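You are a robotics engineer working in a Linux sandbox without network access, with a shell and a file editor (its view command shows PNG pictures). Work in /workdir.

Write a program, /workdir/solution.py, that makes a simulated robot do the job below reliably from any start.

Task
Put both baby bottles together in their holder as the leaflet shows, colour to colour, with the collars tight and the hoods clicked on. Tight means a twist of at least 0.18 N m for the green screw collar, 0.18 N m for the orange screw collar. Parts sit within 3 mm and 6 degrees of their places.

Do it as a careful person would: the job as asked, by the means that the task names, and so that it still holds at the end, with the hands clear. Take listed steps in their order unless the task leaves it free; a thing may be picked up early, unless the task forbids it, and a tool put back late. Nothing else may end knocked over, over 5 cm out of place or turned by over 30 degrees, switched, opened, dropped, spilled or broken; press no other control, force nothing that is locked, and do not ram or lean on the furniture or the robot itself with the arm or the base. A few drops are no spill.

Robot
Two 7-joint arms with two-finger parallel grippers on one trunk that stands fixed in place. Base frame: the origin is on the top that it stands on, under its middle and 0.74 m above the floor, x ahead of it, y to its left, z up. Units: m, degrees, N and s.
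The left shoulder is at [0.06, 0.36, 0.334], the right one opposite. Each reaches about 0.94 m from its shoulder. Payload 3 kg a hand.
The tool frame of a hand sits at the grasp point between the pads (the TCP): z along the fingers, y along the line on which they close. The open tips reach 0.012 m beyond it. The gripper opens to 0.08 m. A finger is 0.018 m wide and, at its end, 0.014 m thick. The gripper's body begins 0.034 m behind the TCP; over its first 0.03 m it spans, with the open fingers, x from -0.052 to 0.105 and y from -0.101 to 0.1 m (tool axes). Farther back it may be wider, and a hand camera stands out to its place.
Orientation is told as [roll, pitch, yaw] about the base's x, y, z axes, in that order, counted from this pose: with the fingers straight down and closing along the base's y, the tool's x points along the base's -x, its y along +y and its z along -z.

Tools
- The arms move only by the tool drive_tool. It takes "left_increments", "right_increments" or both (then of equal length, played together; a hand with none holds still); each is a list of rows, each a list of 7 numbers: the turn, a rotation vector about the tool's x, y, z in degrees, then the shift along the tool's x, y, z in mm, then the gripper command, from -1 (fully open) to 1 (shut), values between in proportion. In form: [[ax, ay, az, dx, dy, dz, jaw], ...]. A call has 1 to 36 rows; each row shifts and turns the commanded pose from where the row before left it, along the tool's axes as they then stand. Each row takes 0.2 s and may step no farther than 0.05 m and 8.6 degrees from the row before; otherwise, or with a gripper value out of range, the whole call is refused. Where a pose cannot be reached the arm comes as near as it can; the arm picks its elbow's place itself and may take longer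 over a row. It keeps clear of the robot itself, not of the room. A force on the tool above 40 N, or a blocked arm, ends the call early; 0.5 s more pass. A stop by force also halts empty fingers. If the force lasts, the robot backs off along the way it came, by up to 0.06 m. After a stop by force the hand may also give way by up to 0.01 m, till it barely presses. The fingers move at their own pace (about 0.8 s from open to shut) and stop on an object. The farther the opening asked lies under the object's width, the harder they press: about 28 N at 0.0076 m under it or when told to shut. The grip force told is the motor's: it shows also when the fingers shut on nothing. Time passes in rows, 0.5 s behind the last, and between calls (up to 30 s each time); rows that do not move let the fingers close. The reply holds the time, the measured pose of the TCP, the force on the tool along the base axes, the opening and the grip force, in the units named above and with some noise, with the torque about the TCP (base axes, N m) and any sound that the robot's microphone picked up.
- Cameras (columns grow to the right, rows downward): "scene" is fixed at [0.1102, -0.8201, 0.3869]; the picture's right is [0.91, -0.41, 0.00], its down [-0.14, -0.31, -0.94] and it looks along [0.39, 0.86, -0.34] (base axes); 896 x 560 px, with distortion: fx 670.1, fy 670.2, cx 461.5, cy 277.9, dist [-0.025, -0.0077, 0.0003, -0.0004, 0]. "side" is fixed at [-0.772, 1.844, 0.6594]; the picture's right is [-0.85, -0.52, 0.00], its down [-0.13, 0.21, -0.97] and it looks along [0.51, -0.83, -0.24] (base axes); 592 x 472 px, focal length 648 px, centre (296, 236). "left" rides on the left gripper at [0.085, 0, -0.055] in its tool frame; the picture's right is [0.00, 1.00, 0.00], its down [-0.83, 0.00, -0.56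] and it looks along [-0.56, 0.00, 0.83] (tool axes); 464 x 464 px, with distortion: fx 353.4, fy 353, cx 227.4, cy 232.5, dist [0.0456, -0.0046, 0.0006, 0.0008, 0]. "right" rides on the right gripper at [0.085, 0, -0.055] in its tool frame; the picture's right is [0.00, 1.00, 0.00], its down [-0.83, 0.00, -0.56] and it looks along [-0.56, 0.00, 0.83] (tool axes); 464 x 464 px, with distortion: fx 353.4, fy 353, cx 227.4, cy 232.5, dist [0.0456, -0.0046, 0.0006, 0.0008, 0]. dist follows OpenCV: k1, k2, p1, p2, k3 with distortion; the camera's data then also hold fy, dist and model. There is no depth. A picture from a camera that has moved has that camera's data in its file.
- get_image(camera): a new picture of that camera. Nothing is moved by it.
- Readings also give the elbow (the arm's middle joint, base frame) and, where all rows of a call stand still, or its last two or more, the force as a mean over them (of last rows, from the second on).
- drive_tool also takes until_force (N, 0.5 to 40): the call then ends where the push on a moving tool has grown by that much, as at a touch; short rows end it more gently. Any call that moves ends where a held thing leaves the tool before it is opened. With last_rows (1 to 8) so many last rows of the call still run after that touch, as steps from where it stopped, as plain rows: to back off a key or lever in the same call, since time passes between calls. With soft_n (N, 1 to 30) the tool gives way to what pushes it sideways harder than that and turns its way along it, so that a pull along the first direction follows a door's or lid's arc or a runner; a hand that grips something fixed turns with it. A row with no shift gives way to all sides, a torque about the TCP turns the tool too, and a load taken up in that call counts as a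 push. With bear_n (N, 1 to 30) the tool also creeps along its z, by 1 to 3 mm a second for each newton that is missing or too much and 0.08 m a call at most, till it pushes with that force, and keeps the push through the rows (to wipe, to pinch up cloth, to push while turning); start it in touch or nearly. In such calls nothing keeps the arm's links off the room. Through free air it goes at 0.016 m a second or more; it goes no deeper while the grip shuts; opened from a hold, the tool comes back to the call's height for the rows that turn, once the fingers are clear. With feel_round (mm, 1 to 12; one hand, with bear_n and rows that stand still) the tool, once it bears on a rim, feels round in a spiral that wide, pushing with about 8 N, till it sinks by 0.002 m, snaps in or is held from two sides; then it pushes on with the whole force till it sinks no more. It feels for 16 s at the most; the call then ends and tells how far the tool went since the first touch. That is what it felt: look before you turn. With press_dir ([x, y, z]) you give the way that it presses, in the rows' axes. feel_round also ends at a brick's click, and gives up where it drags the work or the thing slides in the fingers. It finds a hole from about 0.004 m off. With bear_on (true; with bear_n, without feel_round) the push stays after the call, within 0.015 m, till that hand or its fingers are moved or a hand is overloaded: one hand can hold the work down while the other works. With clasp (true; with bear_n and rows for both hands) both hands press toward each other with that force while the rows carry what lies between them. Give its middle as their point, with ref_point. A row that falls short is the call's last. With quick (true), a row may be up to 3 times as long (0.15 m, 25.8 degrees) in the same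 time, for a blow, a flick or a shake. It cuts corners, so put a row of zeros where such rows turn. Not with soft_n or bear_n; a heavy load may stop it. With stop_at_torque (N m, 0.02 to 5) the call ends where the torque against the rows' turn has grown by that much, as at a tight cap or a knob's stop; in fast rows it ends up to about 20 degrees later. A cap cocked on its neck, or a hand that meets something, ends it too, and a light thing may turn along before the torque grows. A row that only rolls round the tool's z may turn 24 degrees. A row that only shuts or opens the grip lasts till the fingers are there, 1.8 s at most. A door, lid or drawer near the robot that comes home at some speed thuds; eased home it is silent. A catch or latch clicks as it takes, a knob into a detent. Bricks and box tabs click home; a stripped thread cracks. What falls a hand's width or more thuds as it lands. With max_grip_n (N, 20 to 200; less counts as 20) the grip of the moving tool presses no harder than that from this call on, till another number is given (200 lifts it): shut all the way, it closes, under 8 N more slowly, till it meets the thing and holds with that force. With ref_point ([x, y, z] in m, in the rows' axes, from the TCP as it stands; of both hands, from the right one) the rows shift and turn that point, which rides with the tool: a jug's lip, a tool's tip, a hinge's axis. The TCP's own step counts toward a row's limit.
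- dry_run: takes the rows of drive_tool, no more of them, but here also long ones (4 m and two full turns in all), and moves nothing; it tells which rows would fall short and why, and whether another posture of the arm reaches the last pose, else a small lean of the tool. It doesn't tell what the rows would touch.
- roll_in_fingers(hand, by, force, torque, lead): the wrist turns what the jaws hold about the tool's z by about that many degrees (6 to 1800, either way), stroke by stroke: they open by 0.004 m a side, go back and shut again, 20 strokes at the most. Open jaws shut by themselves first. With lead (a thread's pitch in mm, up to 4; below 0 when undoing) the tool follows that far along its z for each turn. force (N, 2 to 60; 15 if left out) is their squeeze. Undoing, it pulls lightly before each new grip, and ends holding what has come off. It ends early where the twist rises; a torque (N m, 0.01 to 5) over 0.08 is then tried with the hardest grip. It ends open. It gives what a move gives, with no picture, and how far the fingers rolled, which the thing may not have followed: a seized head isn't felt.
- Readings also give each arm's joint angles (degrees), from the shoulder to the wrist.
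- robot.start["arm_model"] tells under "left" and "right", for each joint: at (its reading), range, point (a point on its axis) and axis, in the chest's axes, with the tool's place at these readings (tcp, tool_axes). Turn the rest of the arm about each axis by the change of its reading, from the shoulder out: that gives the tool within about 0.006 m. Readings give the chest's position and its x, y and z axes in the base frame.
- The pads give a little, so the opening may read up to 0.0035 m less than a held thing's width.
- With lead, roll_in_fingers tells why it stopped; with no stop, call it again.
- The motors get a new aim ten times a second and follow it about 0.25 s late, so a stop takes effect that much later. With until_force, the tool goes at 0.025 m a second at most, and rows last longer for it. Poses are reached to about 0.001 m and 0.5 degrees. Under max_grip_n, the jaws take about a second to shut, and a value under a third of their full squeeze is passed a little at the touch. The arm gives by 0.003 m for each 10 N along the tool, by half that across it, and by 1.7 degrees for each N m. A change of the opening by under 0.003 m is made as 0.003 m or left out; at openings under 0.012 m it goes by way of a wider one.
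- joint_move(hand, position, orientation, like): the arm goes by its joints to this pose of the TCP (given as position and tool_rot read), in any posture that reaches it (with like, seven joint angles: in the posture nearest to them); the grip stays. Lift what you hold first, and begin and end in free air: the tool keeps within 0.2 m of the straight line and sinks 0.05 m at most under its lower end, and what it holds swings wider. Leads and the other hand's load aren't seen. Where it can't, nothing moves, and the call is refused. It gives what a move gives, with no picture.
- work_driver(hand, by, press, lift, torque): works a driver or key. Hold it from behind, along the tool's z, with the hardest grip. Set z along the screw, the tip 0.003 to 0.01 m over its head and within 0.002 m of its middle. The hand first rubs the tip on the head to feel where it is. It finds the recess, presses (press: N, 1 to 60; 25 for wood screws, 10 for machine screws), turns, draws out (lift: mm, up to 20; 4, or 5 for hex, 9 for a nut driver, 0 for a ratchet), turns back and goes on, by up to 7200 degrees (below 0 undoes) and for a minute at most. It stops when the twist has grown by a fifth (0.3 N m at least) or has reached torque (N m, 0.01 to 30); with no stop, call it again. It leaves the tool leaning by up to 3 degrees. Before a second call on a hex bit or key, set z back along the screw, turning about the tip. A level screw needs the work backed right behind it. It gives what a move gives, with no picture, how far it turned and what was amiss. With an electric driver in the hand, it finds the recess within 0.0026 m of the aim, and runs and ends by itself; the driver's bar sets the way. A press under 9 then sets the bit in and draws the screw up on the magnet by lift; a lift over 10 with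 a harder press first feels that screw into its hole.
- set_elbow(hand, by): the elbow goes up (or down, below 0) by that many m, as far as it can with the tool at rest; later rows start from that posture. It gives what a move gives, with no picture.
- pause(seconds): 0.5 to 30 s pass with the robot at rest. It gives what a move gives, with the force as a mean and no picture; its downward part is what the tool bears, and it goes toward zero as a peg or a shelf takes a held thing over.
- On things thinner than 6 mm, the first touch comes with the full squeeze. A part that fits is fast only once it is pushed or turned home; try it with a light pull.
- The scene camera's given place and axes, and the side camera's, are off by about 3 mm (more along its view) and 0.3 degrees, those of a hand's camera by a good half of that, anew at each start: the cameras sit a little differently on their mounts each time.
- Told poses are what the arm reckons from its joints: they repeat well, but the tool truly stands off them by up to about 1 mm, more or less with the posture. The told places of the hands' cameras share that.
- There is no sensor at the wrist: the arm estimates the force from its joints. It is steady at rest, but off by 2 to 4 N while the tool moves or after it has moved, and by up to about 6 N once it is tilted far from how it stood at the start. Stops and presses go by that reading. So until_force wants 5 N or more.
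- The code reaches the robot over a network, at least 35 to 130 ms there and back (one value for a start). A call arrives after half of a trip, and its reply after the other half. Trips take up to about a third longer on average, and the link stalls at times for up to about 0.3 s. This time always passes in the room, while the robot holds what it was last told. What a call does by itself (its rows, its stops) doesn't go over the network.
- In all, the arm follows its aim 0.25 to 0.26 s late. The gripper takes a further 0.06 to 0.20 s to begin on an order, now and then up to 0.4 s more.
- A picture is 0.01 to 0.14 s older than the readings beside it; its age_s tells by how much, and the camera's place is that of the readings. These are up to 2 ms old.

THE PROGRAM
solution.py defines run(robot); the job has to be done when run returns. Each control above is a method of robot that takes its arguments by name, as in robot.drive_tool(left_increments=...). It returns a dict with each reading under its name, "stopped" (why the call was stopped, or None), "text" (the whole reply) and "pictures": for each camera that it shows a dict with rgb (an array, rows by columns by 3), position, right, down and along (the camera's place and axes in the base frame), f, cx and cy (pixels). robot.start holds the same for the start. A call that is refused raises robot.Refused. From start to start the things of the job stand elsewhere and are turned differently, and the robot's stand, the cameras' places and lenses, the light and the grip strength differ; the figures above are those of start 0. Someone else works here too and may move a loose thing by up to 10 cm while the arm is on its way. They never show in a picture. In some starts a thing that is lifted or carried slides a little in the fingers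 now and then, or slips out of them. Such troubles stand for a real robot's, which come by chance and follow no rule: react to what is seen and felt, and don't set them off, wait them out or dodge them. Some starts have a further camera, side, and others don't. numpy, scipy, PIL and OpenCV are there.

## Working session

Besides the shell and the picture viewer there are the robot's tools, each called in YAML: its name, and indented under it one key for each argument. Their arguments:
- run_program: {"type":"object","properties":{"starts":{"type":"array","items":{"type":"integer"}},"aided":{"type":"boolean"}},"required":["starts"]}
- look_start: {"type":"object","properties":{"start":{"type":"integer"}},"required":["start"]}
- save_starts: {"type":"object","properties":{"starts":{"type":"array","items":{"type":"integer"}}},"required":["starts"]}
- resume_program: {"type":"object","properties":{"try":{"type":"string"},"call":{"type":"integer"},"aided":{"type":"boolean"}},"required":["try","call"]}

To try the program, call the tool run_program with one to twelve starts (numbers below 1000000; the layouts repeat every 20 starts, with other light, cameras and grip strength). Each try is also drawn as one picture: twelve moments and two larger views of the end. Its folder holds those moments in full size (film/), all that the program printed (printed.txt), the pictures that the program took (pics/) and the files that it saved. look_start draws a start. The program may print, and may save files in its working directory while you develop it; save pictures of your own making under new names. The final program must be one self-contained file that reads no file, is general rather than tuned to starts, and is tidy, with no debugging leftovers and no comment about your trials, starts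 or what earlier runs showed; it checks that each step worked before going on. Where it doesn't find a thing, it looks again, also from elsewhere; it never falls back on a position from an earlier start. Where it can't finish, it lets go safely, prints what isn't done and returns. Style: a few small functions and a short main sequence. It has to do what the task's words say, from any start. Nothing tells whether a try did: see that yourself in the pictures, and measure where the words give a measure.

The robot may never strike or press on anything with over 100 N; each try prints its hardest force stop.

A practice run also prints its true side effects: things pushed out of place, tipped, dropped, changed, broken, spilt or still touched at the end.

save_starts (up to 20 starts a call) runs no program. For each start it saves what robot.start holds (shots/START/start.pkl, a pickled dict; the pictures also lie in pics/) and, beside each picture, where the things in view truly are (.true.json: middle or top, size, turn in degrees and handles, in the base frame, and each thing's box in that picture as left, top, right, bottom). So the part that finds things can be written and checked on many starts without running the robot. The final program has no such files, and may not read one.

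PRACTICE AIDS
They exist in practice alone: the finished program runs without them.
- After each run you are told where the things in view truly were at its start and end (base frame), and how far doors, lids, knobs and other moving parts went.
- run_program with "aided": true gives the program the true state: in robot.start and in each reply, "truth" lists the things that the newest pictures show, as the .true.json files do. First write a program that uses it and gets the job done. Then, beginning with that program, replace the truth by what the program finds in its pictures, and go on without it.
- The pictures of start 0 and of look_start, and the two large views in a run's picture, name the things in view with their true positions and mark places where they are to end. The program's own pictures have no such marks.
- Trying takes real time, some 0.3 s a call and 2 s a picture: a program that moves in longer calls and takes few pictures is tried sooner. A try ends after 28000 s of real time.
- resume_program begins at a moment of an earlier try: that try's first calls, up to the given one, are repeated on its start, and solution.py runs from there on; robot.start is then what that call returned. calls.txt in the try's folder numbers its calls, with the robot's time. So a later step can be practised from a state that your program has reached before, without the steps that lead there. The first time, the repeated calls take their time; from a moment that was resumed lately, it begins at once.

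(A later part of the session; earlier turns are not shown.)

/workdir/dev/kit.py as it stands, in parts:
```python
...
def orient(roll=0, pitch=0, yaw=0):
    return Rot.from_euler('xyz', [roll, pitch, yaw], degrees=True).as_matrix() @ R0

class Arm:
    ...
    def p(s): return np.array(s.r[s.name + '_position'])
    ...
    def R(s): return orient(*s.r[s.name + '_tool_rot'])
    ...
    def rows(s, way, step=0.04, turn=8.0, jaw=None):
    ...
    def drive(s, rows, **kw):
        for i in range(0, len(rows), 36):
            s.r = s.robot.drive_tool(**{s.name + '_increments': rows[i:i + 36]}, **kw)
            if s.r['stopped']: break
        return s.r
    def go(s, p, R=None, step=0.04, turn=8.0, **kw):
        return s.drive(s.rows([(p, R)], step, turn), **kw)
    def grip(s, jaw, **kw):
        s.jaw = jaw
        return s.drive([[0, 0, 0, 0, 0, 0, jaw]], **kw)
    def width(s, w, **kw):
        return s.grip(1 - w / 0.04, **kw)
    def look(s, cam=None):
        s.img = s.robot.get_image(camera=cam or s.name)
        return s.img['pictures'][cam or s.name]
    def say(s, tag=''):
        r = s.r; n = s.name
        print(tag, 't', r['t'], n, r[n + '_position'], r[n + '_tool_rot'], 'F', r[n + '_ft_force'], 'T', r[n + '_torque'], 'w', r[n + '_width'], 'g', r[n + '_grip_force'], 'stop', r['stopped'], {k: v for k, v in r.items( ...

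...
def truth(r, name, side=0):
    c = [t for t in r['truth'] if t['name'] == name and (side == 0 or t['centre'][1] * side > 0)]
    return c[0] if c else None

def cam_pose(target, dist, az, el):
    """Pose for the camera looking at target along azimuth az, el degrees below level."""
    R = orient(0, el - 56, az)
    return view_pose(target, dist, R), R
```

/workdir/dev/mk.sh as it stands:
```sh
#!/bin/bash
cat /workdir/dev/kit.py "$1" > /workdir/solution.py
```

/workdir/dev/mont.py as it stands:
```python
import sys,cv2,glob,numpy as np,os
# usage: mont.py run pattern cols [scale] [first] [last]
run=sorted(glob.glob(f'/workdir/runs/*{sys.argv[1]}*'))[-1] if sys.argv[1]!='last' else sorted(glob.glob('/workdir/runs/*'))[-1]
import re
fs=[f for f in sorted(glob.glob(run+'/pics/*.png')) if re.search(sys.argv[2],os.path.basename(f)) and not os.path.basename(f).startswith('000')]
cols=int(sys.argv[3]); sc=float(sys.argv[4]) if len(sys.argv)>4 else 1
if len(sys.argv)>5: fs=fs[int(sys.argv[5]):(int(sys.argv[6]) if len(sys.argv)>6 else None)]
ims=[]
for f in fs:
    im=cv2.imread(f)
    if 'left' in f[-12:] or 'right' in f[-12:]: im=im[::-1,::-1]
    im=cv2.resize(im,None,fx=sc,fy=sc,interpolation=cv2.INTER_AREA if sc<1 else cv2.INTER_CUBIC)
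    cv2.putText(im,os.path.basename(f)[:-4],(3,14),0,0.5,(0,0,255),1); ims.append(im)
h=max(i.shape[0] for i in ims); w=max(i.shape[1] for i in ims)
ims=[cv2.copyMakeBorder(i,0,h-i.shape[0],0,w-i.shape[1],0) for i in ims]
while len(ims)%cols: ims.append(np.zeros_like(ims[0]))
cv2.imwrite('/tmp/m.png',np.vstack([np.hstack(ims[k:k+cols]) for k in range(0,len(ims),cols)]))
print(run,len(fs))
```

View /tmp/m.png

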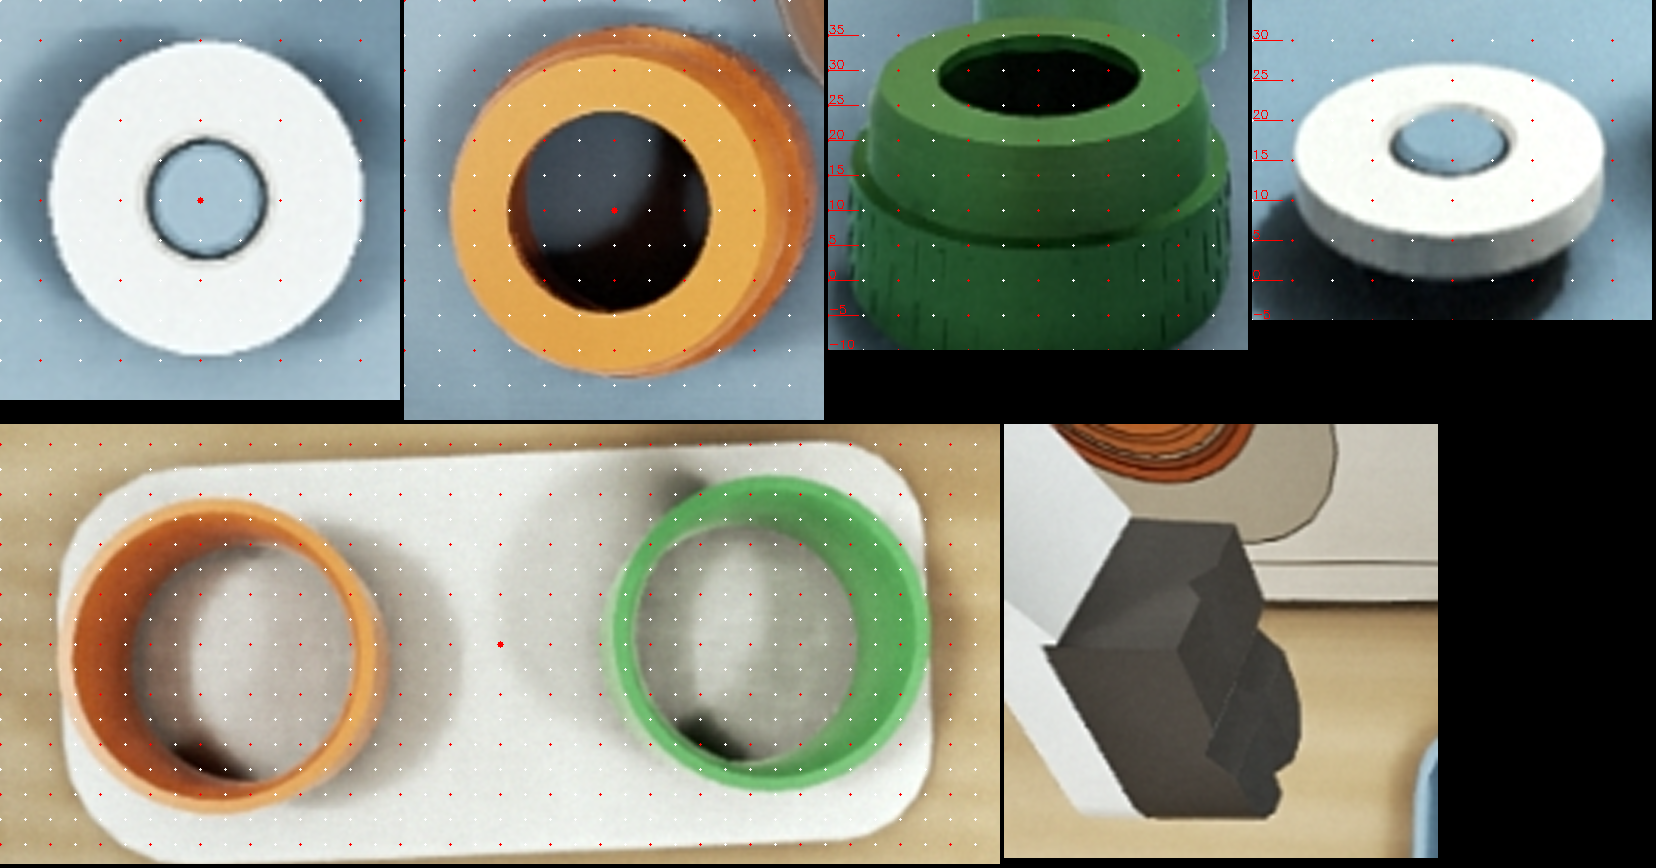

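```bash
cd /workdir; cat >> dev/kit.py <<'EOF'

def tr(robot, *names):
    r = robot.get_image(camera='scene')
    out = [t for t in r['truth'] if any(n in t['name'] for n in names)]
    print('   truth', [(t['name'][:12], t['centre'], t['yaw'], t['tilt']) for t in out])
    return r
def cups(r):
    h = truth(r, 'twin bottle holder'); a = np.radians(h['yaw']); u = np.array([np.cos(a), np.sin(a)]) * 0.055
    return {'orange': np.array(h['centre'][:2]) + u, 'green': np.array(h['centre'][:2]) - u}
EOF
cat > dev/e4.py <<'EOF'

def carry(A, xy, z, to, z2, R, w_open, high=0.2, name='', shut=1.0):
    A.width(w_open)
    A.drive(A.rows([([*A.p[:2], max(A.p[2], 0.22)], None), ([xy[0] + 0.1 * R[0, 2] * -1, xy[1], 0.22], R)]))
    A.go([*xy, z + 0.04], R); A.go([*xy, z + 0.01], R); A.go([*xy, z], R, step=0.005); A.say('at ' + name); A.look()
    A.grip(shut); A.say('grip')
    A.go([*xy, z + 0.05], R, step=0.01); A.look()
    A.drive(A.rows([([xy[0] - 0.1 * R[0, 2], xy[1], high], R), ([*to, high], R)], step=0.03))
    A.go([*to, z2 + 0.035], R); A.look(); tr(A.robot, name)
    A.go([*to, z2 + 0.012], R, step=0.005); A.say('above'); A.look()
    A.go([*to, z2 - 0.004], R, step=0.002, until_force=6); A.say('down'); A.look(); tr(A.robot, name)
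    A.width(min(0.08, A.w + 0.012)); A.say('open')
    A.go([*to, 0.21], R, step=0.02); A.look(); tr(A.robot, name)

def run(robot):
    L, Rr = Arm(robot, 'left'), Arm(robot, 'right')
    r = robot.start
    C = cups(r); g = C['green']
    Rr.go([0.4, -0.3, 0.3])
    L.go([0.4, 0.3, 0.3])
    D = orient(); T = orient(0, 30, 0)
    carry(L, [0.35, 0.448], 0.090, g, 0.094, D, 0.075, name='green baby')
    carry(L, [0.359, 0.363], 0.106, g, 0.1375, D, 0.04, high=0.25, name='tube')
    carry(L, [0.368, 0.279], 0.0215, g, 0.1345, D, 0.06, name='vent ring')
    carry(L, [0.253, 0.267], 0.022, g, 0.1485, T, 0.05, name='bottle teat')
EOF
dev/mk.sh dev/e4.py
```

```text
(no output)
```

run_program:
  starts: [0]
  aided: true

```text
start 0: the program ran to its end; ended at 89 s after 90 calls; force stops 1, the hardest at 40 N; side effects: none; picture: runs/006_start0/film.png
truly, at the start (base frame, m): twin bottle holder middle [0.347, 0.075, 0.019], turned 92.0 degrees; green baby bottle middle [0.35, 0.448, 0.062], turned -84.0 degrees; blue vent tube middle [0.359, 0.363, 0.056], turned -84.0 degrees; white vent ring middle [0.368, 0.279, 0.015], turned -84.0 degrees; baby bottle teat middle [0.253, 0.267, 0.023], turned -84.0 degrees; orange baby bottle middle [0.361, -0.365, 0.062], turned -93.0 degrees; blue vent tube middle [0.365, -0.28, 0.056], turned -93.0 degrees; white vent ring middle [0.369, -0.195, 0.015], turned -93.0 degrees; baby bottle teat middle [0.254, -0.19, 0.023], turned -93.0 degrees; green screw collar middle [0.244, 0.351, 0.017], turned -84.0 degrees; green teat hood middle [0.235, 0.436, 0.029], turned -84.0 degrees; orange screw collar middle [0.25, -0.275, 0.017], turned -93.0 degrees; orange teat hood middle [0.246, -0.36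, 0.029], turned -93.0 degrees; teal t-shirt middle [0.563, -0.361, 0.032], its own corners (two of the hem, then the upper outer ends) [[0.484, -0.365, 0.001], [0.556, -0.357, 0.001], [0.612, -0.459, 0.001], [0.508, -0.284, 0.001]], the middle of its top edge [0.647, -0.383, 0.005], 21% lying open; baby bottle leaflet middle [0.575, 0.05, 0.133], turned -90.0 degrees; first bottle tray middle [0.299, 0.357, 0.022], turned -84.0 degrees
truly, at the end (base frame, m): twin bottle holder middle [0.346, 0.076, 0.019], turned 92.0 degrees; green baby bottle middle [0.349, 0.02, 0.067], turned -83.0 degrees; blue vent tube middle [0.35, 0.02, 0.089], turned -79.0 degrees; white vent ring middle [0.349, 0.02, 0.13], turned -76.0 degrees; baby bottle teat middle [0.349, 0.02, 0.151], turned -78.0 degrees; orange baby bottle middle [0.361, -0.365, 0.062], turned -93.0 degrees; blue vent tube middle [0.365, -0.28, 0.056], turned -93.0 degrees; white vent ring middle [0.369, -0.195, 0.015], turned -93.0 degrees; baby bottle teat middle [0.254, -0.19, 0.023], turned -93.0 degrees; green screw collar middle [0.246, 0.35, 0.017], turned -84.0 degrees; green teat hood middle [0.237, 0.435, 0.029], turned -84.0 degrees; orange screw collar middle [0.25, -0.275, 0.017], turned -93.0 degrees; orange teat hood middle [0.246, -0.36, 0.029], turned -93.0 degrees; baby bottle leaflet middle [0.575, 0.05, 0.133], turned -90.0 degrees; second bottle tray middle [0.305, -0.277, 0.022], turned -93.0 degrees; teal t-shirt middle [0.563, -0.361, 0.032], its own corners (two of the hem, then the upper outer ends) [[0.484, -0.365, 0.001], [0.556, -0.357, 0.001], [0.612, -0.459, 0.001], [0.508, -0.284, 0.001]], the middle of its top edge [0.647, -0.383, 0.005], 21% lying open
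F [0.2, 0.3, 1.6] T [0.2, -0.1, -0.08] w 0.0373 g 27.7 stop None {'stops so far': '1, the hardest at 40 N'}
down t 66.0 left [0.349, 0.0195, 0.1396] [-0.6, -0.2, -0.2] F [0.8, 1.2, 2.3] T [-0.04, 0.25, -0.05] w 0.0373 g 28.0 stop stopped in row 8 (left hand): the force on the tool changed by as much as was asked; the commanded pose now lies on the row's line, as far along as the tool got {'stops so far': '1, the hardest at 40 N', 'stopped in row 8 (left hand)': "the force on the tool changed by as much as was asked; the commanded pose now lies on the row's line, as far along as the tool got"}
   truth [('white vent r', [0.35, 0.02, 0.134], -84.0, 1), ('white vent r', [0.369, -0.195, 0.015], -93.0, 0)]
open t 67.2 left [0.3488, 0.0198, 0.1393] [-0.5, -0.2, -0.1] F [0.8, 1.8, 0.6] T [-0.02, 0.26, -0.05] w 0.0493 g 0.1 stop None {'stops so far': '1, the hardest at 40 N'}
   truth [('white vent r', [0.35, 0.02, 0.13], -77.0, 0), ('white vent r', [0.369, -0.195, 0.015], -93.0, 0)]
at bottle teat t 75.5 left [0.2536, 0.2662, 0.0223] [-0.1, 29.6, 0.1] F [1.7, 0.7, -1.1] T [0.11, 0.3, 0.17] w 0.0493 g 0.1 stop None {'stops so far': '1, the hardest at 40 N'}
grip t 76.6 left [0.2536, 0.2661, 0.0223] [0.2, 30.1, 0.2] F [0.6, -0.9, -0.3] T [0.2, 0.24, 0.1] w 0.0178 g 27.6 stop None {'stops so far': '1, the hardest at 40 N'}
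   truth [('baby bottle ', [0.351, 0.021, 0.184], -83.0, 0), ('baby bottle ', [0.254, -0.19, 0.023], -93.0, 0)]
above t 84.5 left [0.3487, 0.0199, 0.16] [-0.1, 30.0, -0.4] F [-0.7, 0.2, -1.5] T [0.23, 0.19, 0.03] w 0.0175 g 28.2 stop None {'stops so far': '1, the hardest at 40 N'}
down t 85.9 left [0.3488, 0.0197, 0.1585] [-0.1, 30.0, -0.4] F [2.9, -0.2, -1.4] T [0.25, 0.5, 0.04] w 0.0175 g 27.8 stop stopped in row 3 (left hand): the force on the tool changed by as much as was asked; the commanded pose now lies on the row's line, as far along as the tool got {'stops so far': '1, the hardest at 40 N', 'stopped in row 3 (left hand)': "the force on the tool changed by as much as was asked; the commanded pose now lies on the row's line, as far along as the tool got"}
   truth [('baby bottle ', [0.351, 0.02, 0.16], -84.0, 0), ('baby bottle ', [0.254, -0.19, 0.023], -93.0, 0)]
open t 87.1 left [0.3488, 0.0197, 0.1584] [-0.1, 30.0, -0.4] F [2.8, -0.2, -2.0] T [0.25, 0.49, 0.04] w 0.0295 g 0.0 stop None {'stops so far': '1, the hardest at 40 N'}
   truth [('baby bottle ', [0.349, 0.02, 0.151], -78.0, 0), ('baby bottle ', [0.254, -0.19, 0.023], -93.0, 0)]
```

```bash
cd /workdir; python3 dev/mont.py last 'left|right' 6 0.66; cut -c1-260 $(ls -d runs/* | tail -1)/printed.txt | head -24
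```

```text
/workdir/runs/006_start0 24
at green baby t 9.2 left [0.3499, 0.4477, 0.0899] [-0.1, -0.1, 0.0] F [-0.4, 0.7, 0.3] T [0.1, -0.04, 0.06] w 0.075 g 0.0 stop None {}
grip t 11.1 left [0.3498, 0.4477, 0.0899] [-0.1, -0.1, 0.0] F [-0.2, 1.2, 0.6] T [0.11, 0.0, 0.07] w 0.0511 g 28.2 stop None {}
   truth [('green baby b', [0.349, 0.021, 0.102], -84.0, 0)]
above t 19.9 left [0.3487, 0.0203, 0.1055] [-0.1, -0.1, 0.2] F [-0.6, -0.7, 0.6] T [0.36, -0.08, 0.01] w 0.0511 g 28.0 stop None {}
down t 22.2 left [0.349, 0.0205, 0.095] [0.3, 0.1, 0.2] F [-0.2, 0.4, 1.3] T [0.12, 0.17, 0.08] w 0.0511 g 27.9 stop stopped in row 8 (left hand): the force on the tool changed by as much as was asked; the commanded pose now lies on the row's line, as far alon
   truth [('green baby b', [0.349, 0.021, 0.067], -84.0, 1)]
open t 23.4 left [0.349, 0.0205, 0.095] [0.3, 0.1, 0.2] F [-0.1, 0.3, 0.7] T [0.11, 0.17, 0.08] w 0.0631 g 0.2 stop None {}
   truth [('green baby b', [0.349, 0.021, 0.067], -84.0, 0)]
at tube t 32.3 left [0.3595, 0.363, 0.1063] [-0.2, 0.0, 0.1] F [1.4, 0.3, 0.8] T [-0.09, 0.22, -0.05] w 0.0401 g 0.1 stop None {}
grip t 33.6 left [0.3603, 0.363, 0.1082] [-0.4, 0.0, 0.1] F [0.6, -0.9, 2.1] T [-0.28, 0.0, 0.0] w 0.0129 g 27.7 stop stopped in row 1 (left hand): the force on the tool passed its limit at 40 N (the readings are from after the stop); the commanded pose is now
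   truth [('blue vent tu', [0.35, 0.019, 0.12], -80.0, 1), ('blue vent tu', [0.365, -0.28, 0.056], -93.0, 0)]
above t 42.0 left [0.349, 0.0197, 0.1493] [-0.1, -0.2, 0.0] F [0.2, 0.8, 1.3] T [-0.03, 0.09, 0.08] w 0.013 g 28.1 stop None {'stops so far': '1, the hardest at 40 N'}
down t 44.1 left [0.3495, 0.0194, 0.1411] [-0.1, -0.3, 0.0] F [0.5, 0.1, 0.8] T [-0.05, 0.17, -0.06] w 0.0129 g 28.1 stop stopped in row 7 (left hand): the force on the tool changed by as much as was asked; the commanded pose now lies on the row's line, as far
   truth [('blue vent tu', [0.35, 0.019, 0.089], -80.0, 0), ('blue vent tu', [0.365, -0.28, 0.056], -93.0, 0)]
open t 45.3 left [0.3486, 0.0198, 0.1411] [-0.1, -0.3, 0.0] F [-0.8, -0.5, -0.7] T [-0.02, 0.04, -0.09] w 0.0249 g 0.0 stop None {'stops so far': '1, the hardest at 40 N'}
   truth [('blue vent tu', [0.35, 0.02, 0.089], -80.0, 0), ('blue vent tu', [0.365, -0.28, 0.056], -93.0, 0)]
at vent ring t 53.8 left [0.3685, 0.2784, 0.0214] [-0.1, 0.0, -0.2] F [-0.7, -0.2, 0.4] T [0.2, -0.03, 0.11] w 0.0599 g 0.0 stop None {'stops so far': '1, the hardest at 40 N'}
grip t 55.7 left [0.3681, 0.2787, 0.0213] [-0.1, -0.1, -0.2] F [-1.2, 0.5, 0.3] T [0.1, 0.08, 0.02] w 0.0373 g 27.9 stop None {'stops so far': '1, the hardest at 40 N'}
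   truth [('white vent r', [0.351, 0.021, 0.163], -84.0, 0), ('white vent r', [0.369, -0.195, 0.015], -93.0, 0)]
above t 63.7 left [0.3496, 0.02, 0.1471] [0.1, 0.0, 0.3] F [0.2, 0.3, 1.6] T [0.2, -0.1, -0.08] w 0.0373 g 27.7 stop None {'stops so far': '1, the hardest at 40 N'}
down t 66.0 left [0.349, 0.0195, 0.1396] [-0.6, -0.2, -0.2] F [0.8, 1.2, 2.3] T [-0.04, 0.25, -0.05] w 0.0373 g 28.0 stop stopped in row 8 (left hand): the force on the tool changed by as much as was asked; the commanded pose now lies on the row's line, as far
   truth [('white vent r', [0.35, 0.02, 0.134], -84.0, 1), ('white vent r', [0.369, -0.195, 0.015], -93.0, 0)]
open t 67.2 left [0.3488, 0.0198, 0.1393] [-0.5, -0.2, -0.1] F [0.8, 1.8, 0.6] T [-0.02, 0.26, -0.05] w 0.0493 g 0.1 stop None {'stops so far': '1, the hardest at 40 N'}
   truth [('white vent r', [0.35, 0.02, 0.13], -77.0, 0), ('white vent r', [0.369, -0.195, 0.015], -93.0, 0)]
```

View /tmp/m.png

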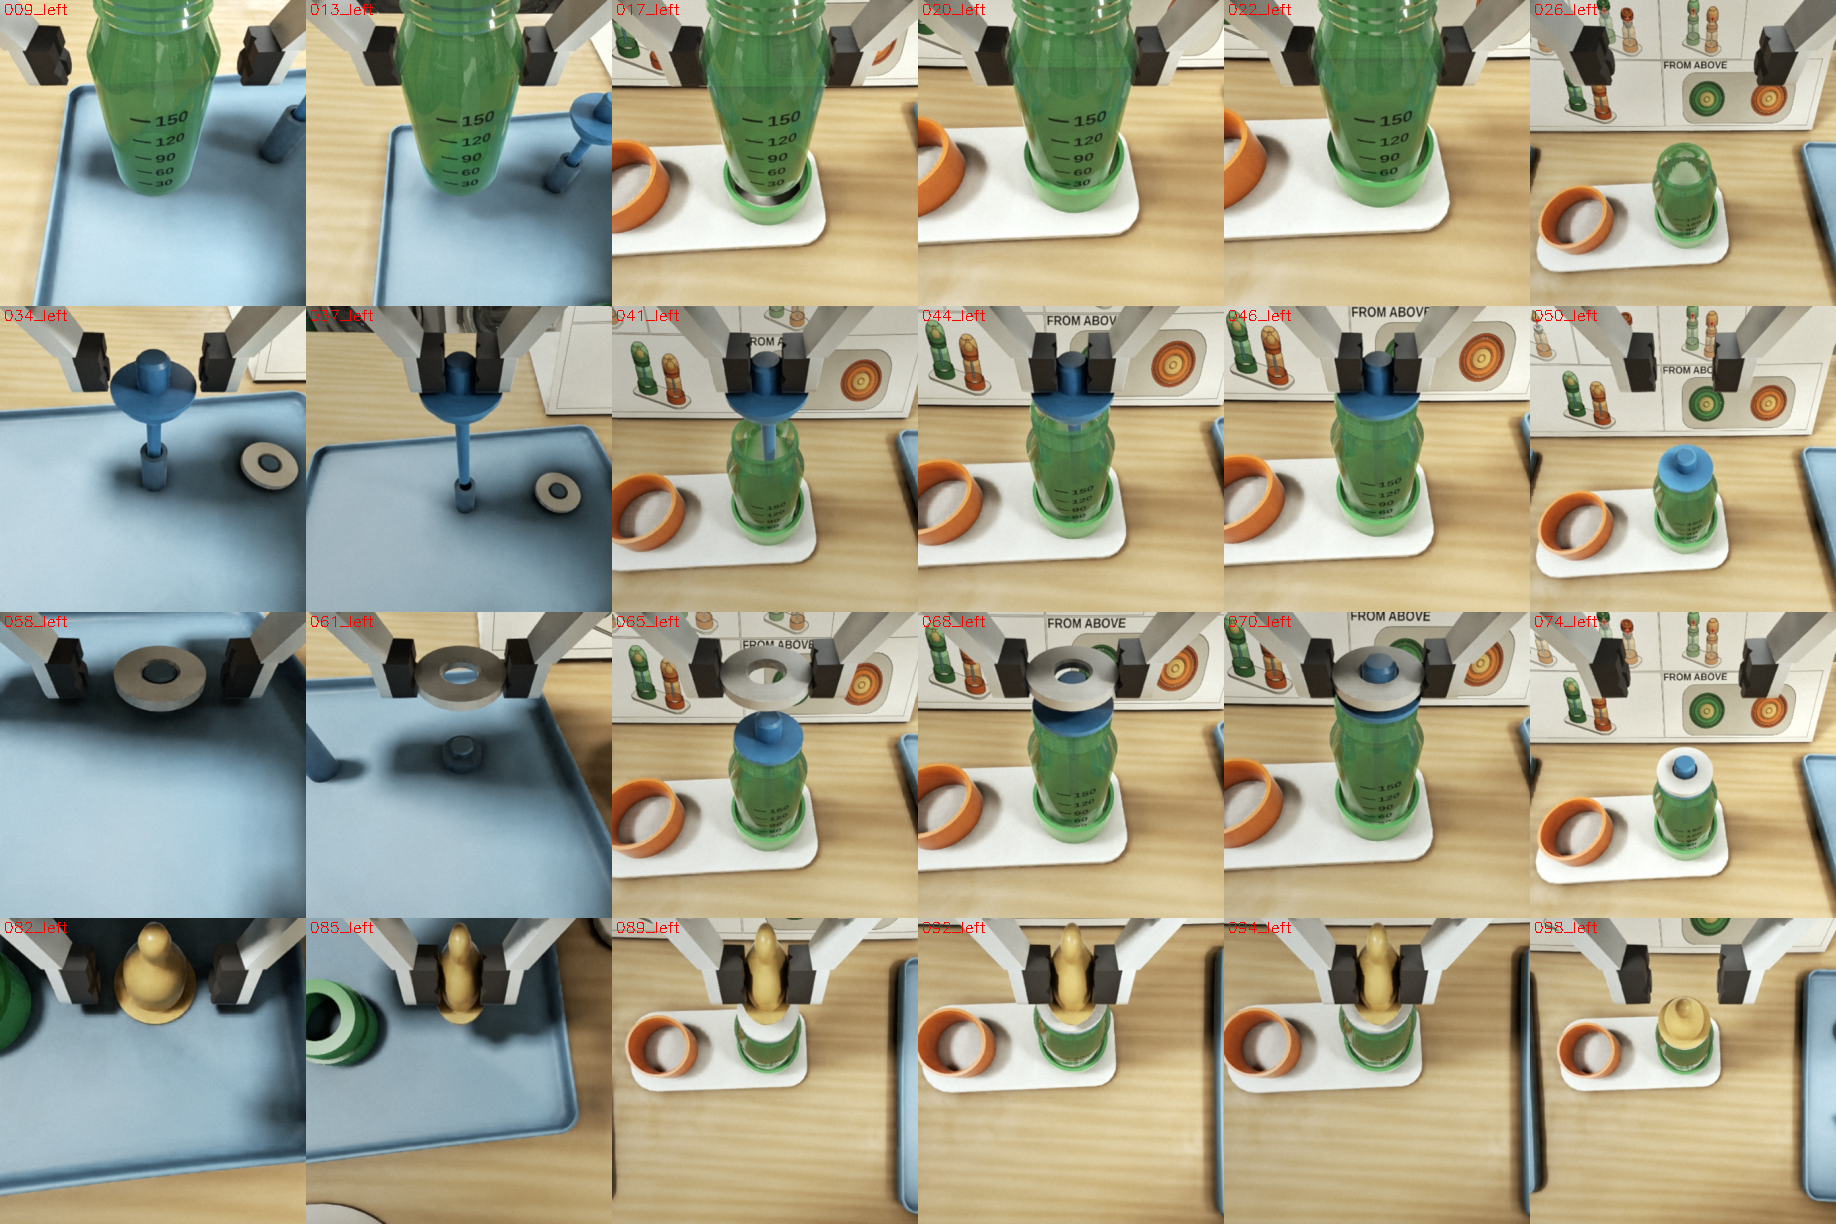

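```bash
cd /workdir; python3 - <<'EOF'
s=open('dev/kit.py').read()
s=s.replace("""'stop', r['stopped'], {k: v for k, v in r.items() if k not in ('text', 'pictures', 'truth', 't', 'stopped','arm_model') and not k.startswith(('left', 'right', 'chest'))})""",
"""str(r['stopped'] or '')[:110], {k: v for k, v in r.items() if k not in ('text', 'pictures', 'truth', 't', 'stopped','arm_model') and not k.startswith(('left', 'right', 'chest', 'stop'))} or '')""")
open('dev/kit.py','w').write(s)
EOF
cat > dev/e5.py <<'EOF'

def run(robot):
    L, Rr = Arm(robot, 'left'), Arm(robot, 'right')
    g = np.array([0.3487, 0.020])
    D = orient(); T = orient(0, 30, 0)
    p, R = cam_pose([*g, 0.125], 0.235, 90, 3)
    Rr.go([p[0], p[1] - 0.05, 0.3], R); Rr.go(p, R); Rr.look()
    c = [0.246, 0.35]
    L.width(0.075)
    L.go([0.33, 0.35, 0.2], T); L.go([*c, 0.06], T); L.go([*c, 0.024], T, step=0.01); L.say('at'); L.look()
    L.grip(1); L.say('grip')
    L.go([*c, 0.035], T, step=0.005); 
    q = [0.345, 0.43]
    L.drive(L.rows([([0.3, 0.38, 0.04], T), ([*q, 0.035], T)], step=0.02)); L.go([*q, 0.024], T, step=0.004); L.width(0.075); L.say('set')
    L.go([*q, 0.06], D); r = tr(robot, 'green screw')
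    q = truth(r, 'green screw collar')['centre'][:2]
    L.go([*q, 0.031], D, step=0.01); L.grip(1); L.say('regrip'); L.look()
    L.go([*q, 0.22], D); L.go([*g, 0.22], D); L.go([*g, 0.185], D); L.look(); Rr.look(); tr(robot, 'green screw')
    L.go([*g, 0.16], D, step=0.004, until_force=10); L.say('0.16'); L.look(); Rr.look()
    L.go([*g, 0.135], D, step=0.002, until_force=10); L.say('down'); L.look(); Rr.look(); tr(robot, 'green', 'holder', 'teat')
    for k in range(4):
        L.drive([[0, 0, 10, 0, 0, 0, 1]] * 5, bear_n=8); L.say('turn'); tr(robot, 'green screw', 'green baby', 'holder')
    L.look(); Rr.look()
EOF
dev/mk.sh dev/e5.py
```

```text
(no output)
```

resume_program:
  try: "006_start0"
  call: 90
  aided: true

```text
start 0: the program ran to its end; ended at 132 s after 41 calls; force stops 1, the hardest at 40 N; side effects: baby collar green is still touched; picture: runs/007_start0/film.png
truly, at the start (base frame, m): twin bottle holder middle [0.347, 0.075, 0.019], turned 92.0 degrees; green baby bottle middle [0.35, 0.448, 0.062], turned -84.0 degrees; blue vent tube middle [0.359, 0.363, 0.056], turned -84.0 degrees; white vent ring middle [0.368, 0.279, 0.015], turned -84.0 degrees; baby bottle teat middle [0.253, 0.267, 0.023], turned -84.0 degrees; orange baby bottle middle [0.361, -0.365, 0.062], turned -93.0 degrees; blue vent tube middle [0.365, -0.28, 0.056], turned -93.0 degrees; white vent ring middle [0.369, -0.195, 0.015], turned -93.0 degrees; baby bottle teat middle [0.254, -0.19, 0.023], turned -93.0 degrees; green screw collar middle [0.244, 0.351, 0.017], turned -84.0 degrees; green teat hood middle [0.235, 0.436, 0.029], turned -84.0 degrees; orange screw collar middle [0.25, -0.275, 0.017], turned -93.0 degrees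; orange teat hood middle [0.246, -0.36, 0.029], turned -93.0 degrees; teal t-shirt middle [0.563, -0.361, 0.032], its own corners (two of the hem, then the upper outer ends) [[0.484, -0.365, 0.001], [0.556, -0.357, 0.001], [0.612, -0.459, 0.001], [0.508, -0.284, 0.001]], the middle of its top edge [0.647, -0.383, 0.005], 21% lying open; baby bottle leaflet middle [0.575, 0.05, 0.133], turned -90.0 degrees; first bottle tray middle [0.299, 0.357, 0.022], turned -84.0 degrees
truly, at the end (base frame, m): twin bottle holder middle [0.346, 0.076, 0.019], turned 92.0 degrees; green baby bottle middle [0.349, 0.02, 0.067], turned -97.0 degrees; blue vent tube middle [0.349, 0.02, 0.089], turned -93.0 degrees; white vent ring middle [0.348, 0.019, 0.13], turned -88.0 degrees; baby bottle teat middle [0.348, 0.018, 0.151], turned -91.0 degrees; orange baby bottle middle [0.361, -0.365, 0.062], turned -93.0 degrees; blue vent tube middle [0.365, -0.28, 0.056], turned -93.0 degrees; white vent ring middle [0.369, -0.195, 0.015], turned -93.0 degrees; baby bottle teat middle [0.254, -0.19, 0.023], turned -93.0 degrees; green screw collar middle [0.349, 0.018, 0.132], turned 81.0 degrees; green teat hood middle [0.238, 0.432, 0.029], turned -84.0 degrees; orange screw collar middle [0.25, -0.275, 0.017], turned -93.0 degrees; orange teat hood middle [0.246, -0.36, 0.029], turned -93.0 degrees; baby bottle leaflet middle [0.575, 0.05, 0.133], turned -90.0 degrees; second bottle tray middle [0.305, -0.277, 0.022], turned -93.0 degrees; teal t-shirt middle [0.563, -0.361, 0.032], its own corners (two of the hem, then the upper outer ends) [[0.484, -0.365, 0.001], [0.556, -0.357, 0.001], [0.612, -0.459, 0.001], [0.508, -0.284, 0.001]], the middle of its top edge [0.647, -0.383, 0.005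], 21% lying open
at t 100.2 left [0.246, 0.3503, 0.0237] [0.2, 29.8, -0.2] F [0.9, -1.0, -1.1] T [0.2, 0.26, 0.02] w 0.075 g 0.0  
grip t 102.0 left [0.2458, 0.3503, 0.0237] [0.2, 29.8, -0.3] F [1.1, -0.5, -1.5] T [0.15, 0.29, 0.03] w 0.0509 g 28.3  
set t 107.6 left [0.345, 0.4301, 0.0238] [-0.4, 30.0, -0.5] F [1.6, 0.3, -1.2] T [0.15, 0.37, 0.0] w 0.0747 g 0.0  
   truth [('green screw ', [0.346, 0.426, 0.017], -84.0, 0)]
regrip t 112.2 left [0.346, 0.4265, 0.0307] [0.0, 0.1, 0.0] F [0.5, 0.2, -0.3] T [0.09, 0.02, -0.06] w 0.0501 g 27.9  
   truth [('green screw ', [0.349, 0.021, 0.172], -79.0, 3)]
0.16 t 121.2 left [0.3486, 0.0203, 0.1604] [0.1, 0.0, 0.1] F [0.7, 0.3, -0.2] T [-0.01, -0.06, 0.06] w 0.0483 g 27.9  
down t 124.1 left [0.3492, 0.0201, 0.1466] [0.4, 0.0, -0.4] F [0.5, 1.3, 0.6] T [-0.04, -0.15, 0.03] w 0.0483 g 27.7 stopped in row 10 (left hand): the force on the tool changed by as much as was asked; the commanded pose now l 
   truth [('twin bottle ', [0.346, 0.076, 0.019], 92.0, 0), ('green baby b', [0.349, 0.02, 0.067], -83.0, 0), ('baby bottle ', [0.349, 0.021, 0.151], -77.0, 0), ('baby bottle ', [0.254, -0.19, 0.023], -93.0, 0), ('green screw ', [0.349, 0.021, 0.133], -79.0, 3), ('green teat h', [0.238, 0.432, 0.029], -84.0, 0), ('orange teat ', [0.246, -0.36, 0.029], -93.0, 0)]
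turn t 126.0 left [0.3487, 0.0197, 0.1466] [0.1, -0.3, -50.2] F [-0.1, 1.4, 7.9] T [0.16, 0.03, 0.03] w 0.0483 g 27.5  
   truth [('twin bottle ', [0.346, 0.076, 0.019], 92.0, 0), ('green baby b', [0.349, 0.02, 0.067], -84.0, 0), ('green screw ', [0.35, 0.02, 0.133], -129.0, 3)]
turn t 127.7 left [0.349, 0.019, 0.146] [0.6, -0.2, -100.0] F [-1.6, 1.7, 5.7] T [-0.03, -0.15, -0.02] w 0.0482 g 27.4  
   truth [('twin bottle ', [0.346, 0.076, 0.019], 92.0, 0), ('green baby b', [0.349, 0.019, 0.067], -90.0, 1), ('green screw ', [0.35, 0.019, 0.132], -179.0, 1)]
turn t 129.4 left [0.3494, 0.0186, 0.1457] [0.4, 0.0, -150.4] F [1.3, -0.1, 5.8] T [-0.05, 0.26, -0.08] w 0.0482 g 27.5  
   truth [('twin bottle ', [0.346, 0.076, 0.019], 92.0, 0), ('green baby b', [0.35, 0.02, 0.067], -96.0, 2), ('green screw ', [0.35, 0.018, 0.132], 131.0, 2)]
turn t 131.1 left [0.3486, 0.0191, 0.1453] [0.4, 0.3, 159.9] F [-0.8, 1.1, 6.7] T [-0.24, 0.14, 0.02] w 0.0482 g 26.7  
   truth [('twin bottle ', [0.346, 0.076, 0.019], 92.0, 0), ('green baby b', [0.349, 0.02, 0.067], -97.0, 1), ('green screw ', [0.348, 0.018, 0.132], 81.0, 1)]
```

```bash
cd /workdir; python3 dev/mont.py last 'left|right' 4 0.9; cut -c1-360 $(ls -d runs/* | tail -1)/printed.txt | head -12
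```

```text
/workdir/runs/007_start0 11
at t 100.2 left [0.246, 0.3503, 0.0237] [0.2, 29.8, -0.2] F [0.9, -1.0, -1.1] T [0.2, 0.26, 0.02] w 0.075 g 0.0  
grip t 102.0 left [0.2458, 0.3503, 0.0237] [0.2, 29.8, -0.3] F [1.1, -0.5, -1.5] T [0.15, 0.29, 0.03] w 0.0509 g 28.3  
set t 107.6 left [0.345, 0.4301, 0.0238] [-0.4, 30.0, -0.5] F [1.6, 0.3, -1.2] T [0.15, 0.37, 0.0] w 0.0747 g 0.0  
   truth [('green screw ', [0.346, 0.426, 0.017], -84.0, 0)]
regrip t 112.2 left [0.346, 0.4265, 0.0307] [0.0, 0.1, 0.0] F [0.5, 0.2, -0.3] T [0.09, 0.02, -0.06] w 0.0501 g 27.9  
   truth [('green screw ', [0.349, 0.021, 0.172], -79.0, 3)]
0.16 t 121.2 left [0.3486, 0.0203, 0.1604] [0.1, 0.0, 0.1] F [0.7, 0.3, -0.2] T [-0.01, -0.06, 0.06] w 0.0483 g 27.9  
down t 124.1 left [0.3492, 0.0201, 0.1466] [0.4, 0.0, -0.4] F [0.5, 1.3, 0.6] T [-0.04, -0.15, 0.03] w 0.0483 g 27.7 stopped in row 10 (left hand): the force on the tool changed by as much as was asked; the commanded pose now l 
   truth [('twin bottle ', [0.346, 0.076, 0.019], 92.0, 0), ('green baby b', [0.349, 0.02, 0.067], -83.0, 0), ('baby bottle ', [0.349, 0.021, 0.151], -77.0, 0), ('baby bottle ', [0.254, -0.19, 0.023], -93.0, 0), ('green screw ', [0.349, 0.021, 0.133], -79.0, 3), ('green teat h', [0.238, 0.432, 0.029], -84.0, 0), ('orange teat ', [0.246, -0.36, 0.029], -93.0,
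turn t 126.0 left [0.3487, 0.0197, 0.1466] [0.1, -0.3, -50.2] F [-0.1, 1.4, 7.9] T [0.16, 0.03, 0.03] w 0.0483 g 27.5  
   truth [('twin bottle ', [0.346, 0.076, 0.019], 92.0, 0), ('green baby b', [0.349, 0.02, 0.067], -84.0, 0), ('green screw ', [0.35, 0.02, 0.133], -129.0, 3)]
turn t 127.7 left [0.349, 0.019, 0.146] [0.6, -0.2, -100.0] F [-1.6, 1.7, 5.7] T [-0.03, -0.15, -0.02] w 0.0482 g 27.4  
```

View /tmp/m.png

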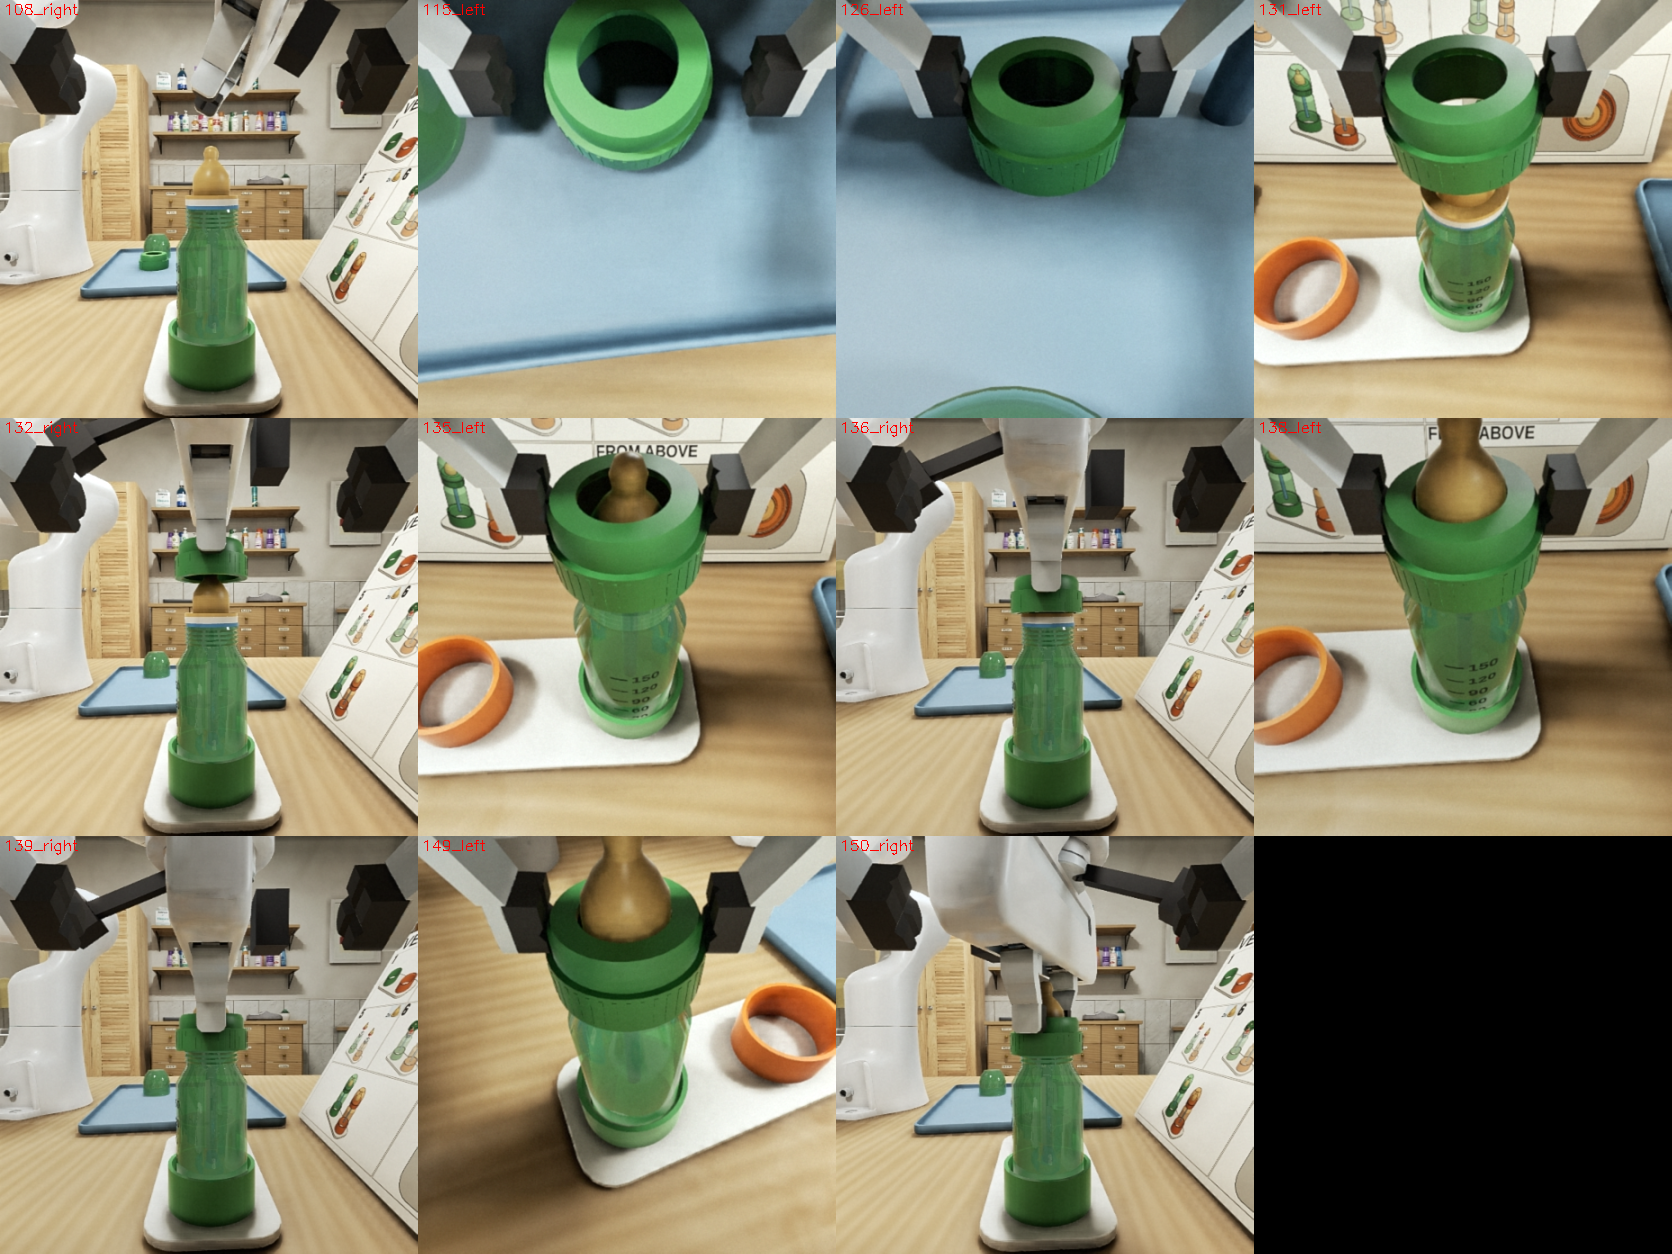

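```bash
cd /workdir; tail -22 runs/007_start0/calls.txt | tr '\n' ';'; cat > dev/e6.py <<'EOF'

def run(robot):
    L, Rr = Arm(robot, 'left'), Arm(robot, 'right')
    L.jaw = 1
    for k in range(5):
        L.r = robot.roll_in_fingers(hand='left', by=240, force=20, torque=0.25, lead=3.5)
        L.say('roll'); tr(robot, 'green screw', 'green baby', 'holder')
        if k == 0: print(L.r['text'])
    L.look(); Rr.look()
EOF
dev/mk.sh dev/e6.py
```

```text
110 118.0 s drive_tool;111 118.8 s drive_tool;112 118.9 s get_image;113 119.0 s get_image;114 119.2 s get_image;115 121.2 s drive_tool;116 121.3 s get_image;117 121.4 s get_image;118 124.1 s drive_tool;119 124.2 s get_image;120 124.3 s get_image;121 124.4 s get_image;122 126.0 s drive_tool;123 126.1 s get_image;124 127.7 s drive_tool;125 127.8 s get_image;126 129.4 s drive_tool;127 129.5 s get_image;128 131.1 s drive_tool;129 131.2 s get_image;130 131.3 s get_image;131 131.4 s get_image;
```

resume_program:
  try: "007_start0"
  call: 131
  aided: true

```text
start 0: the program ran to its end; ended at 246 s after 12 calls; force stops 0; side effects: none; picture: runs/008_start0/film.png
truly, at the start (base frame, m): twin bottle holder middle [0.347, 0.075, 0.019], turned 92.0 degrees; green baby bottle middle [0.35, 0.448, 0.062], turned -84.0 degrees; blue vent tube middle [0.359, 0.363, 0.056], turned -84.0 degrees; white vent ring middle [0.368, 0.279, 0.015], turned -84.0 degrees; baby bottle teat middle [0.253, 0.267, 0.023], turned -84.0 degrees; orange baby bottle middle [0.361, -0.365, 0.062], turned -93.0 degrees; blue vent tube middle [0.365, -0.28, 0.056], turned -93.0 degrees; white vent ring middle [0.369, -0.195, 0.015], turned -93.0 degrees; baby bottle teat middle [0.254, -0.19, 0.023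], turned -93.0 degrees; green screw collar middle [0.244, 0.351, 0.017], turned -84.0 degrees; green teat hood middle [0.235, 0.436, 0.029], turned -84.0 degrees; orange screw collar middle [0.25, -0.275, 0.017], turned -93.0 degrees; orange teat hood middle [0.246, -0.36, 0.029], turned -93.0 degrees; teal t-shirt middle [0.563, -0.361, 0.032], its own corners (two of the hem, then the upper outer ends) [[0.484, -0.365, 0.001], [0.556, -0.357, 0.001], [0.612, -0.459, 0.001], [0.508, -0.284, 0.001]], the middle of its top edge [0.647, -0.383, 0.005], 21% lying open; baby bottle leaflet middle [0.575, 0.05, 0.133], turned -90.0 degrees; first bottle tray middle [0.299, 0.357, 0.022], turned -84.0 degrees
truly, at the end (base frame, m): twin bottle holder middle [0.348, 0.076, 0.019], turned 93.0 degrees; green baby bottle middle [0.352, 0.019, 0.067], turned -133.0 degrees; baby bottle teat middle [0.352, 0.019, 0.151], turned -128.0 degrees; orange baby bottle middle [0.361, -0.365, 0.062], turned -93.0 degrees; blue vent tube middle [0.365, -0.28, 0.056], turned -93.0 degrees; white vent ring middle [0.369, -0.195, 0.015], turned -93.0 degrees; baby bottle teat middle [0.254, -0.19, 0.023], turned -93.0 degrees; green screw collar middle [0.352, 0.019, 0.131], turned -39.0 degrees; green teat hood middle [0.238, 0.432, 0.029], turned -84.0 degrees; orange screw collar middle [0.25, -0.275, 0.017], turned -93.0 degrees; orange teat hood middle [0.246, -0.36, 0.029], turned -93.0 degrees; baby bottle leaflet middle [0.575, 0.05, 0.133], turned -90.0 degrees; second bottle tray middle [0.305, -0.277, 0.022], turned -93.0 degrees; teal t-shirt middle [0.563, -0.361, 0.032], its own corners (two of the hem, then the upper outer ends) [[0.484, -0.365, 0.001], [0.556, -0.357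, 0.001], [0.612, -0.459, 0.001], [0.508, -0.284, 0.001]], the middle of its top edge [0.647, -0.383, 0.005], 21% lying open; first bottle tray middle [0.301, 0.353, 0.022], turned -84.0 degrees
roll t 158.7 left [0.3499, 0.0204, 0.1456] [-0.1, 0.2, -80.6] F [-0.8, 0.4, -0.5] T [0.03, -0.04, -0.08] w 0.073 g 0.0  {'fingers rolled': 240.0, 'strokes': 3}
   truth [('twin bottle ', [0.347, 0.076, 0.019], 93.0, 0), ('green baby b', [0.349, 0.021, 0.067], 70.0, 0), ('green screw ', [0.349, 0.021, 0.131], -159.0, 0)]
t: 158.7
left_position: [0.3499, 0.0204, 0.1456]
left_tool_rot: [-0.1, 0.2, -80.6]
left_ft_force: [-0.8, 0.4, -0.5]
left_mean force: [-0.78, 0.53, -0.43]
left_torque: [0.03, -0.04, -0.08]
left_width: 0.073
left_grip_force: 0.0
left_joint angles: [38.0, 2.8, 11.4, 147.6, -1.2, 29.9, -30.2]
left_elbow: [0.126, 0.288, 0.646]
right_position: [0.3488, -0.1205, 0.172]
right_tool_rot: [0.3, -53.0, 89.5]
right_ft_force: [2.1, -0.7, 0.5]
right_mean force: [2.09, -0.67, 0.5]
right_torque: [-0.2, 0.02, 0.24]
right_width: 0.08
right_grip_force: 0.1
right_joint angles: [100.1, -51.2, -82.9, 171.3, 35.8, 0.6, -112.2]
right_elbow: [0.1831, -0.582, 0.5399]
chest position: [0.0, -0.0001, 0.3339]
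chest axes: [[1.0, 0.0, 0.0], [0.0, 1.0, 0.0], [0.0, 0.0, 1.0]]
stops so far: 1, the hardest at 40 N
fingers rolled: 240.0
strokes: 3
roll t 178.4 left [0.35, 0.0202, 0.1455] [0.0, 0.2, -140.7] F [-0.6, -1.1, 0.2] T [0.33, -0.03, -0.04] w 0.07 g 0.1  {'fingers rolled': 240.0, 'strokes': 3}
   truth [('twin bottle ', [0.347, 0.076, 0.019], 93.0, 0), ('green baby b', [0.349, 0.021, 0.067], -170.0, 0), ('green screw ', [0.349, 0.021, 0.131], -39.0, 0)]
roll t 197.9 left [0.3496, 0.0189, 0.1455] [0.1, 0.3, 159.3] F [0.5, 0.9, -0.7] T [0.07, 0.07, -0.07] w 0.07 g 0.0  {'fingers rolled': 240.0, 'strokes': 3}
   truth [('twin bottle ', [0.347, 0.076, 0.019], 93.0, 0), ('green baby b', [0.35, 0.019, 0.067], -49.0, 0), ('green screw ', [0.35, 0.019, 0.131], 81.0, 0)]
roll t 225.8 left [0.3504, 0.0181, 0.146] [0.7, -0.2, -81.1] F [1.0, -0.5, 0.9] T [0.12, 0.17, 0.05] w 0.07 g 0.0  {'fingers rolled': 240.0, 'strokes': 3}
   truth [('twin bottle ', [0.347, 0.076, 0.019], 93.0, 0), ('green baby b', [0.35, 0.019, 0.067], 71.0, 0), ('green screw ', [0.35, 0.019, 0.131], -159.0, 0)]
roll t 245.5 left [0.3493, 0.0187, 0.1461] [0.7, 0.6, -141.1] F [0.9, -1.0, 1.4] T [0.2, 0.26, -0.16] w 0.07 g 0.0  {'fingers rolled': 240.0, 'strokes': 3}
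   truth [('twin bottle ', [0.348, 0.076, 0.019], 93.0, 0), ('green baby b', [0.352, 0.019, 0.067], -133.0, 0), ('green screw ', [0.352, 0.019, 0.131], -39.0, 0)]
```

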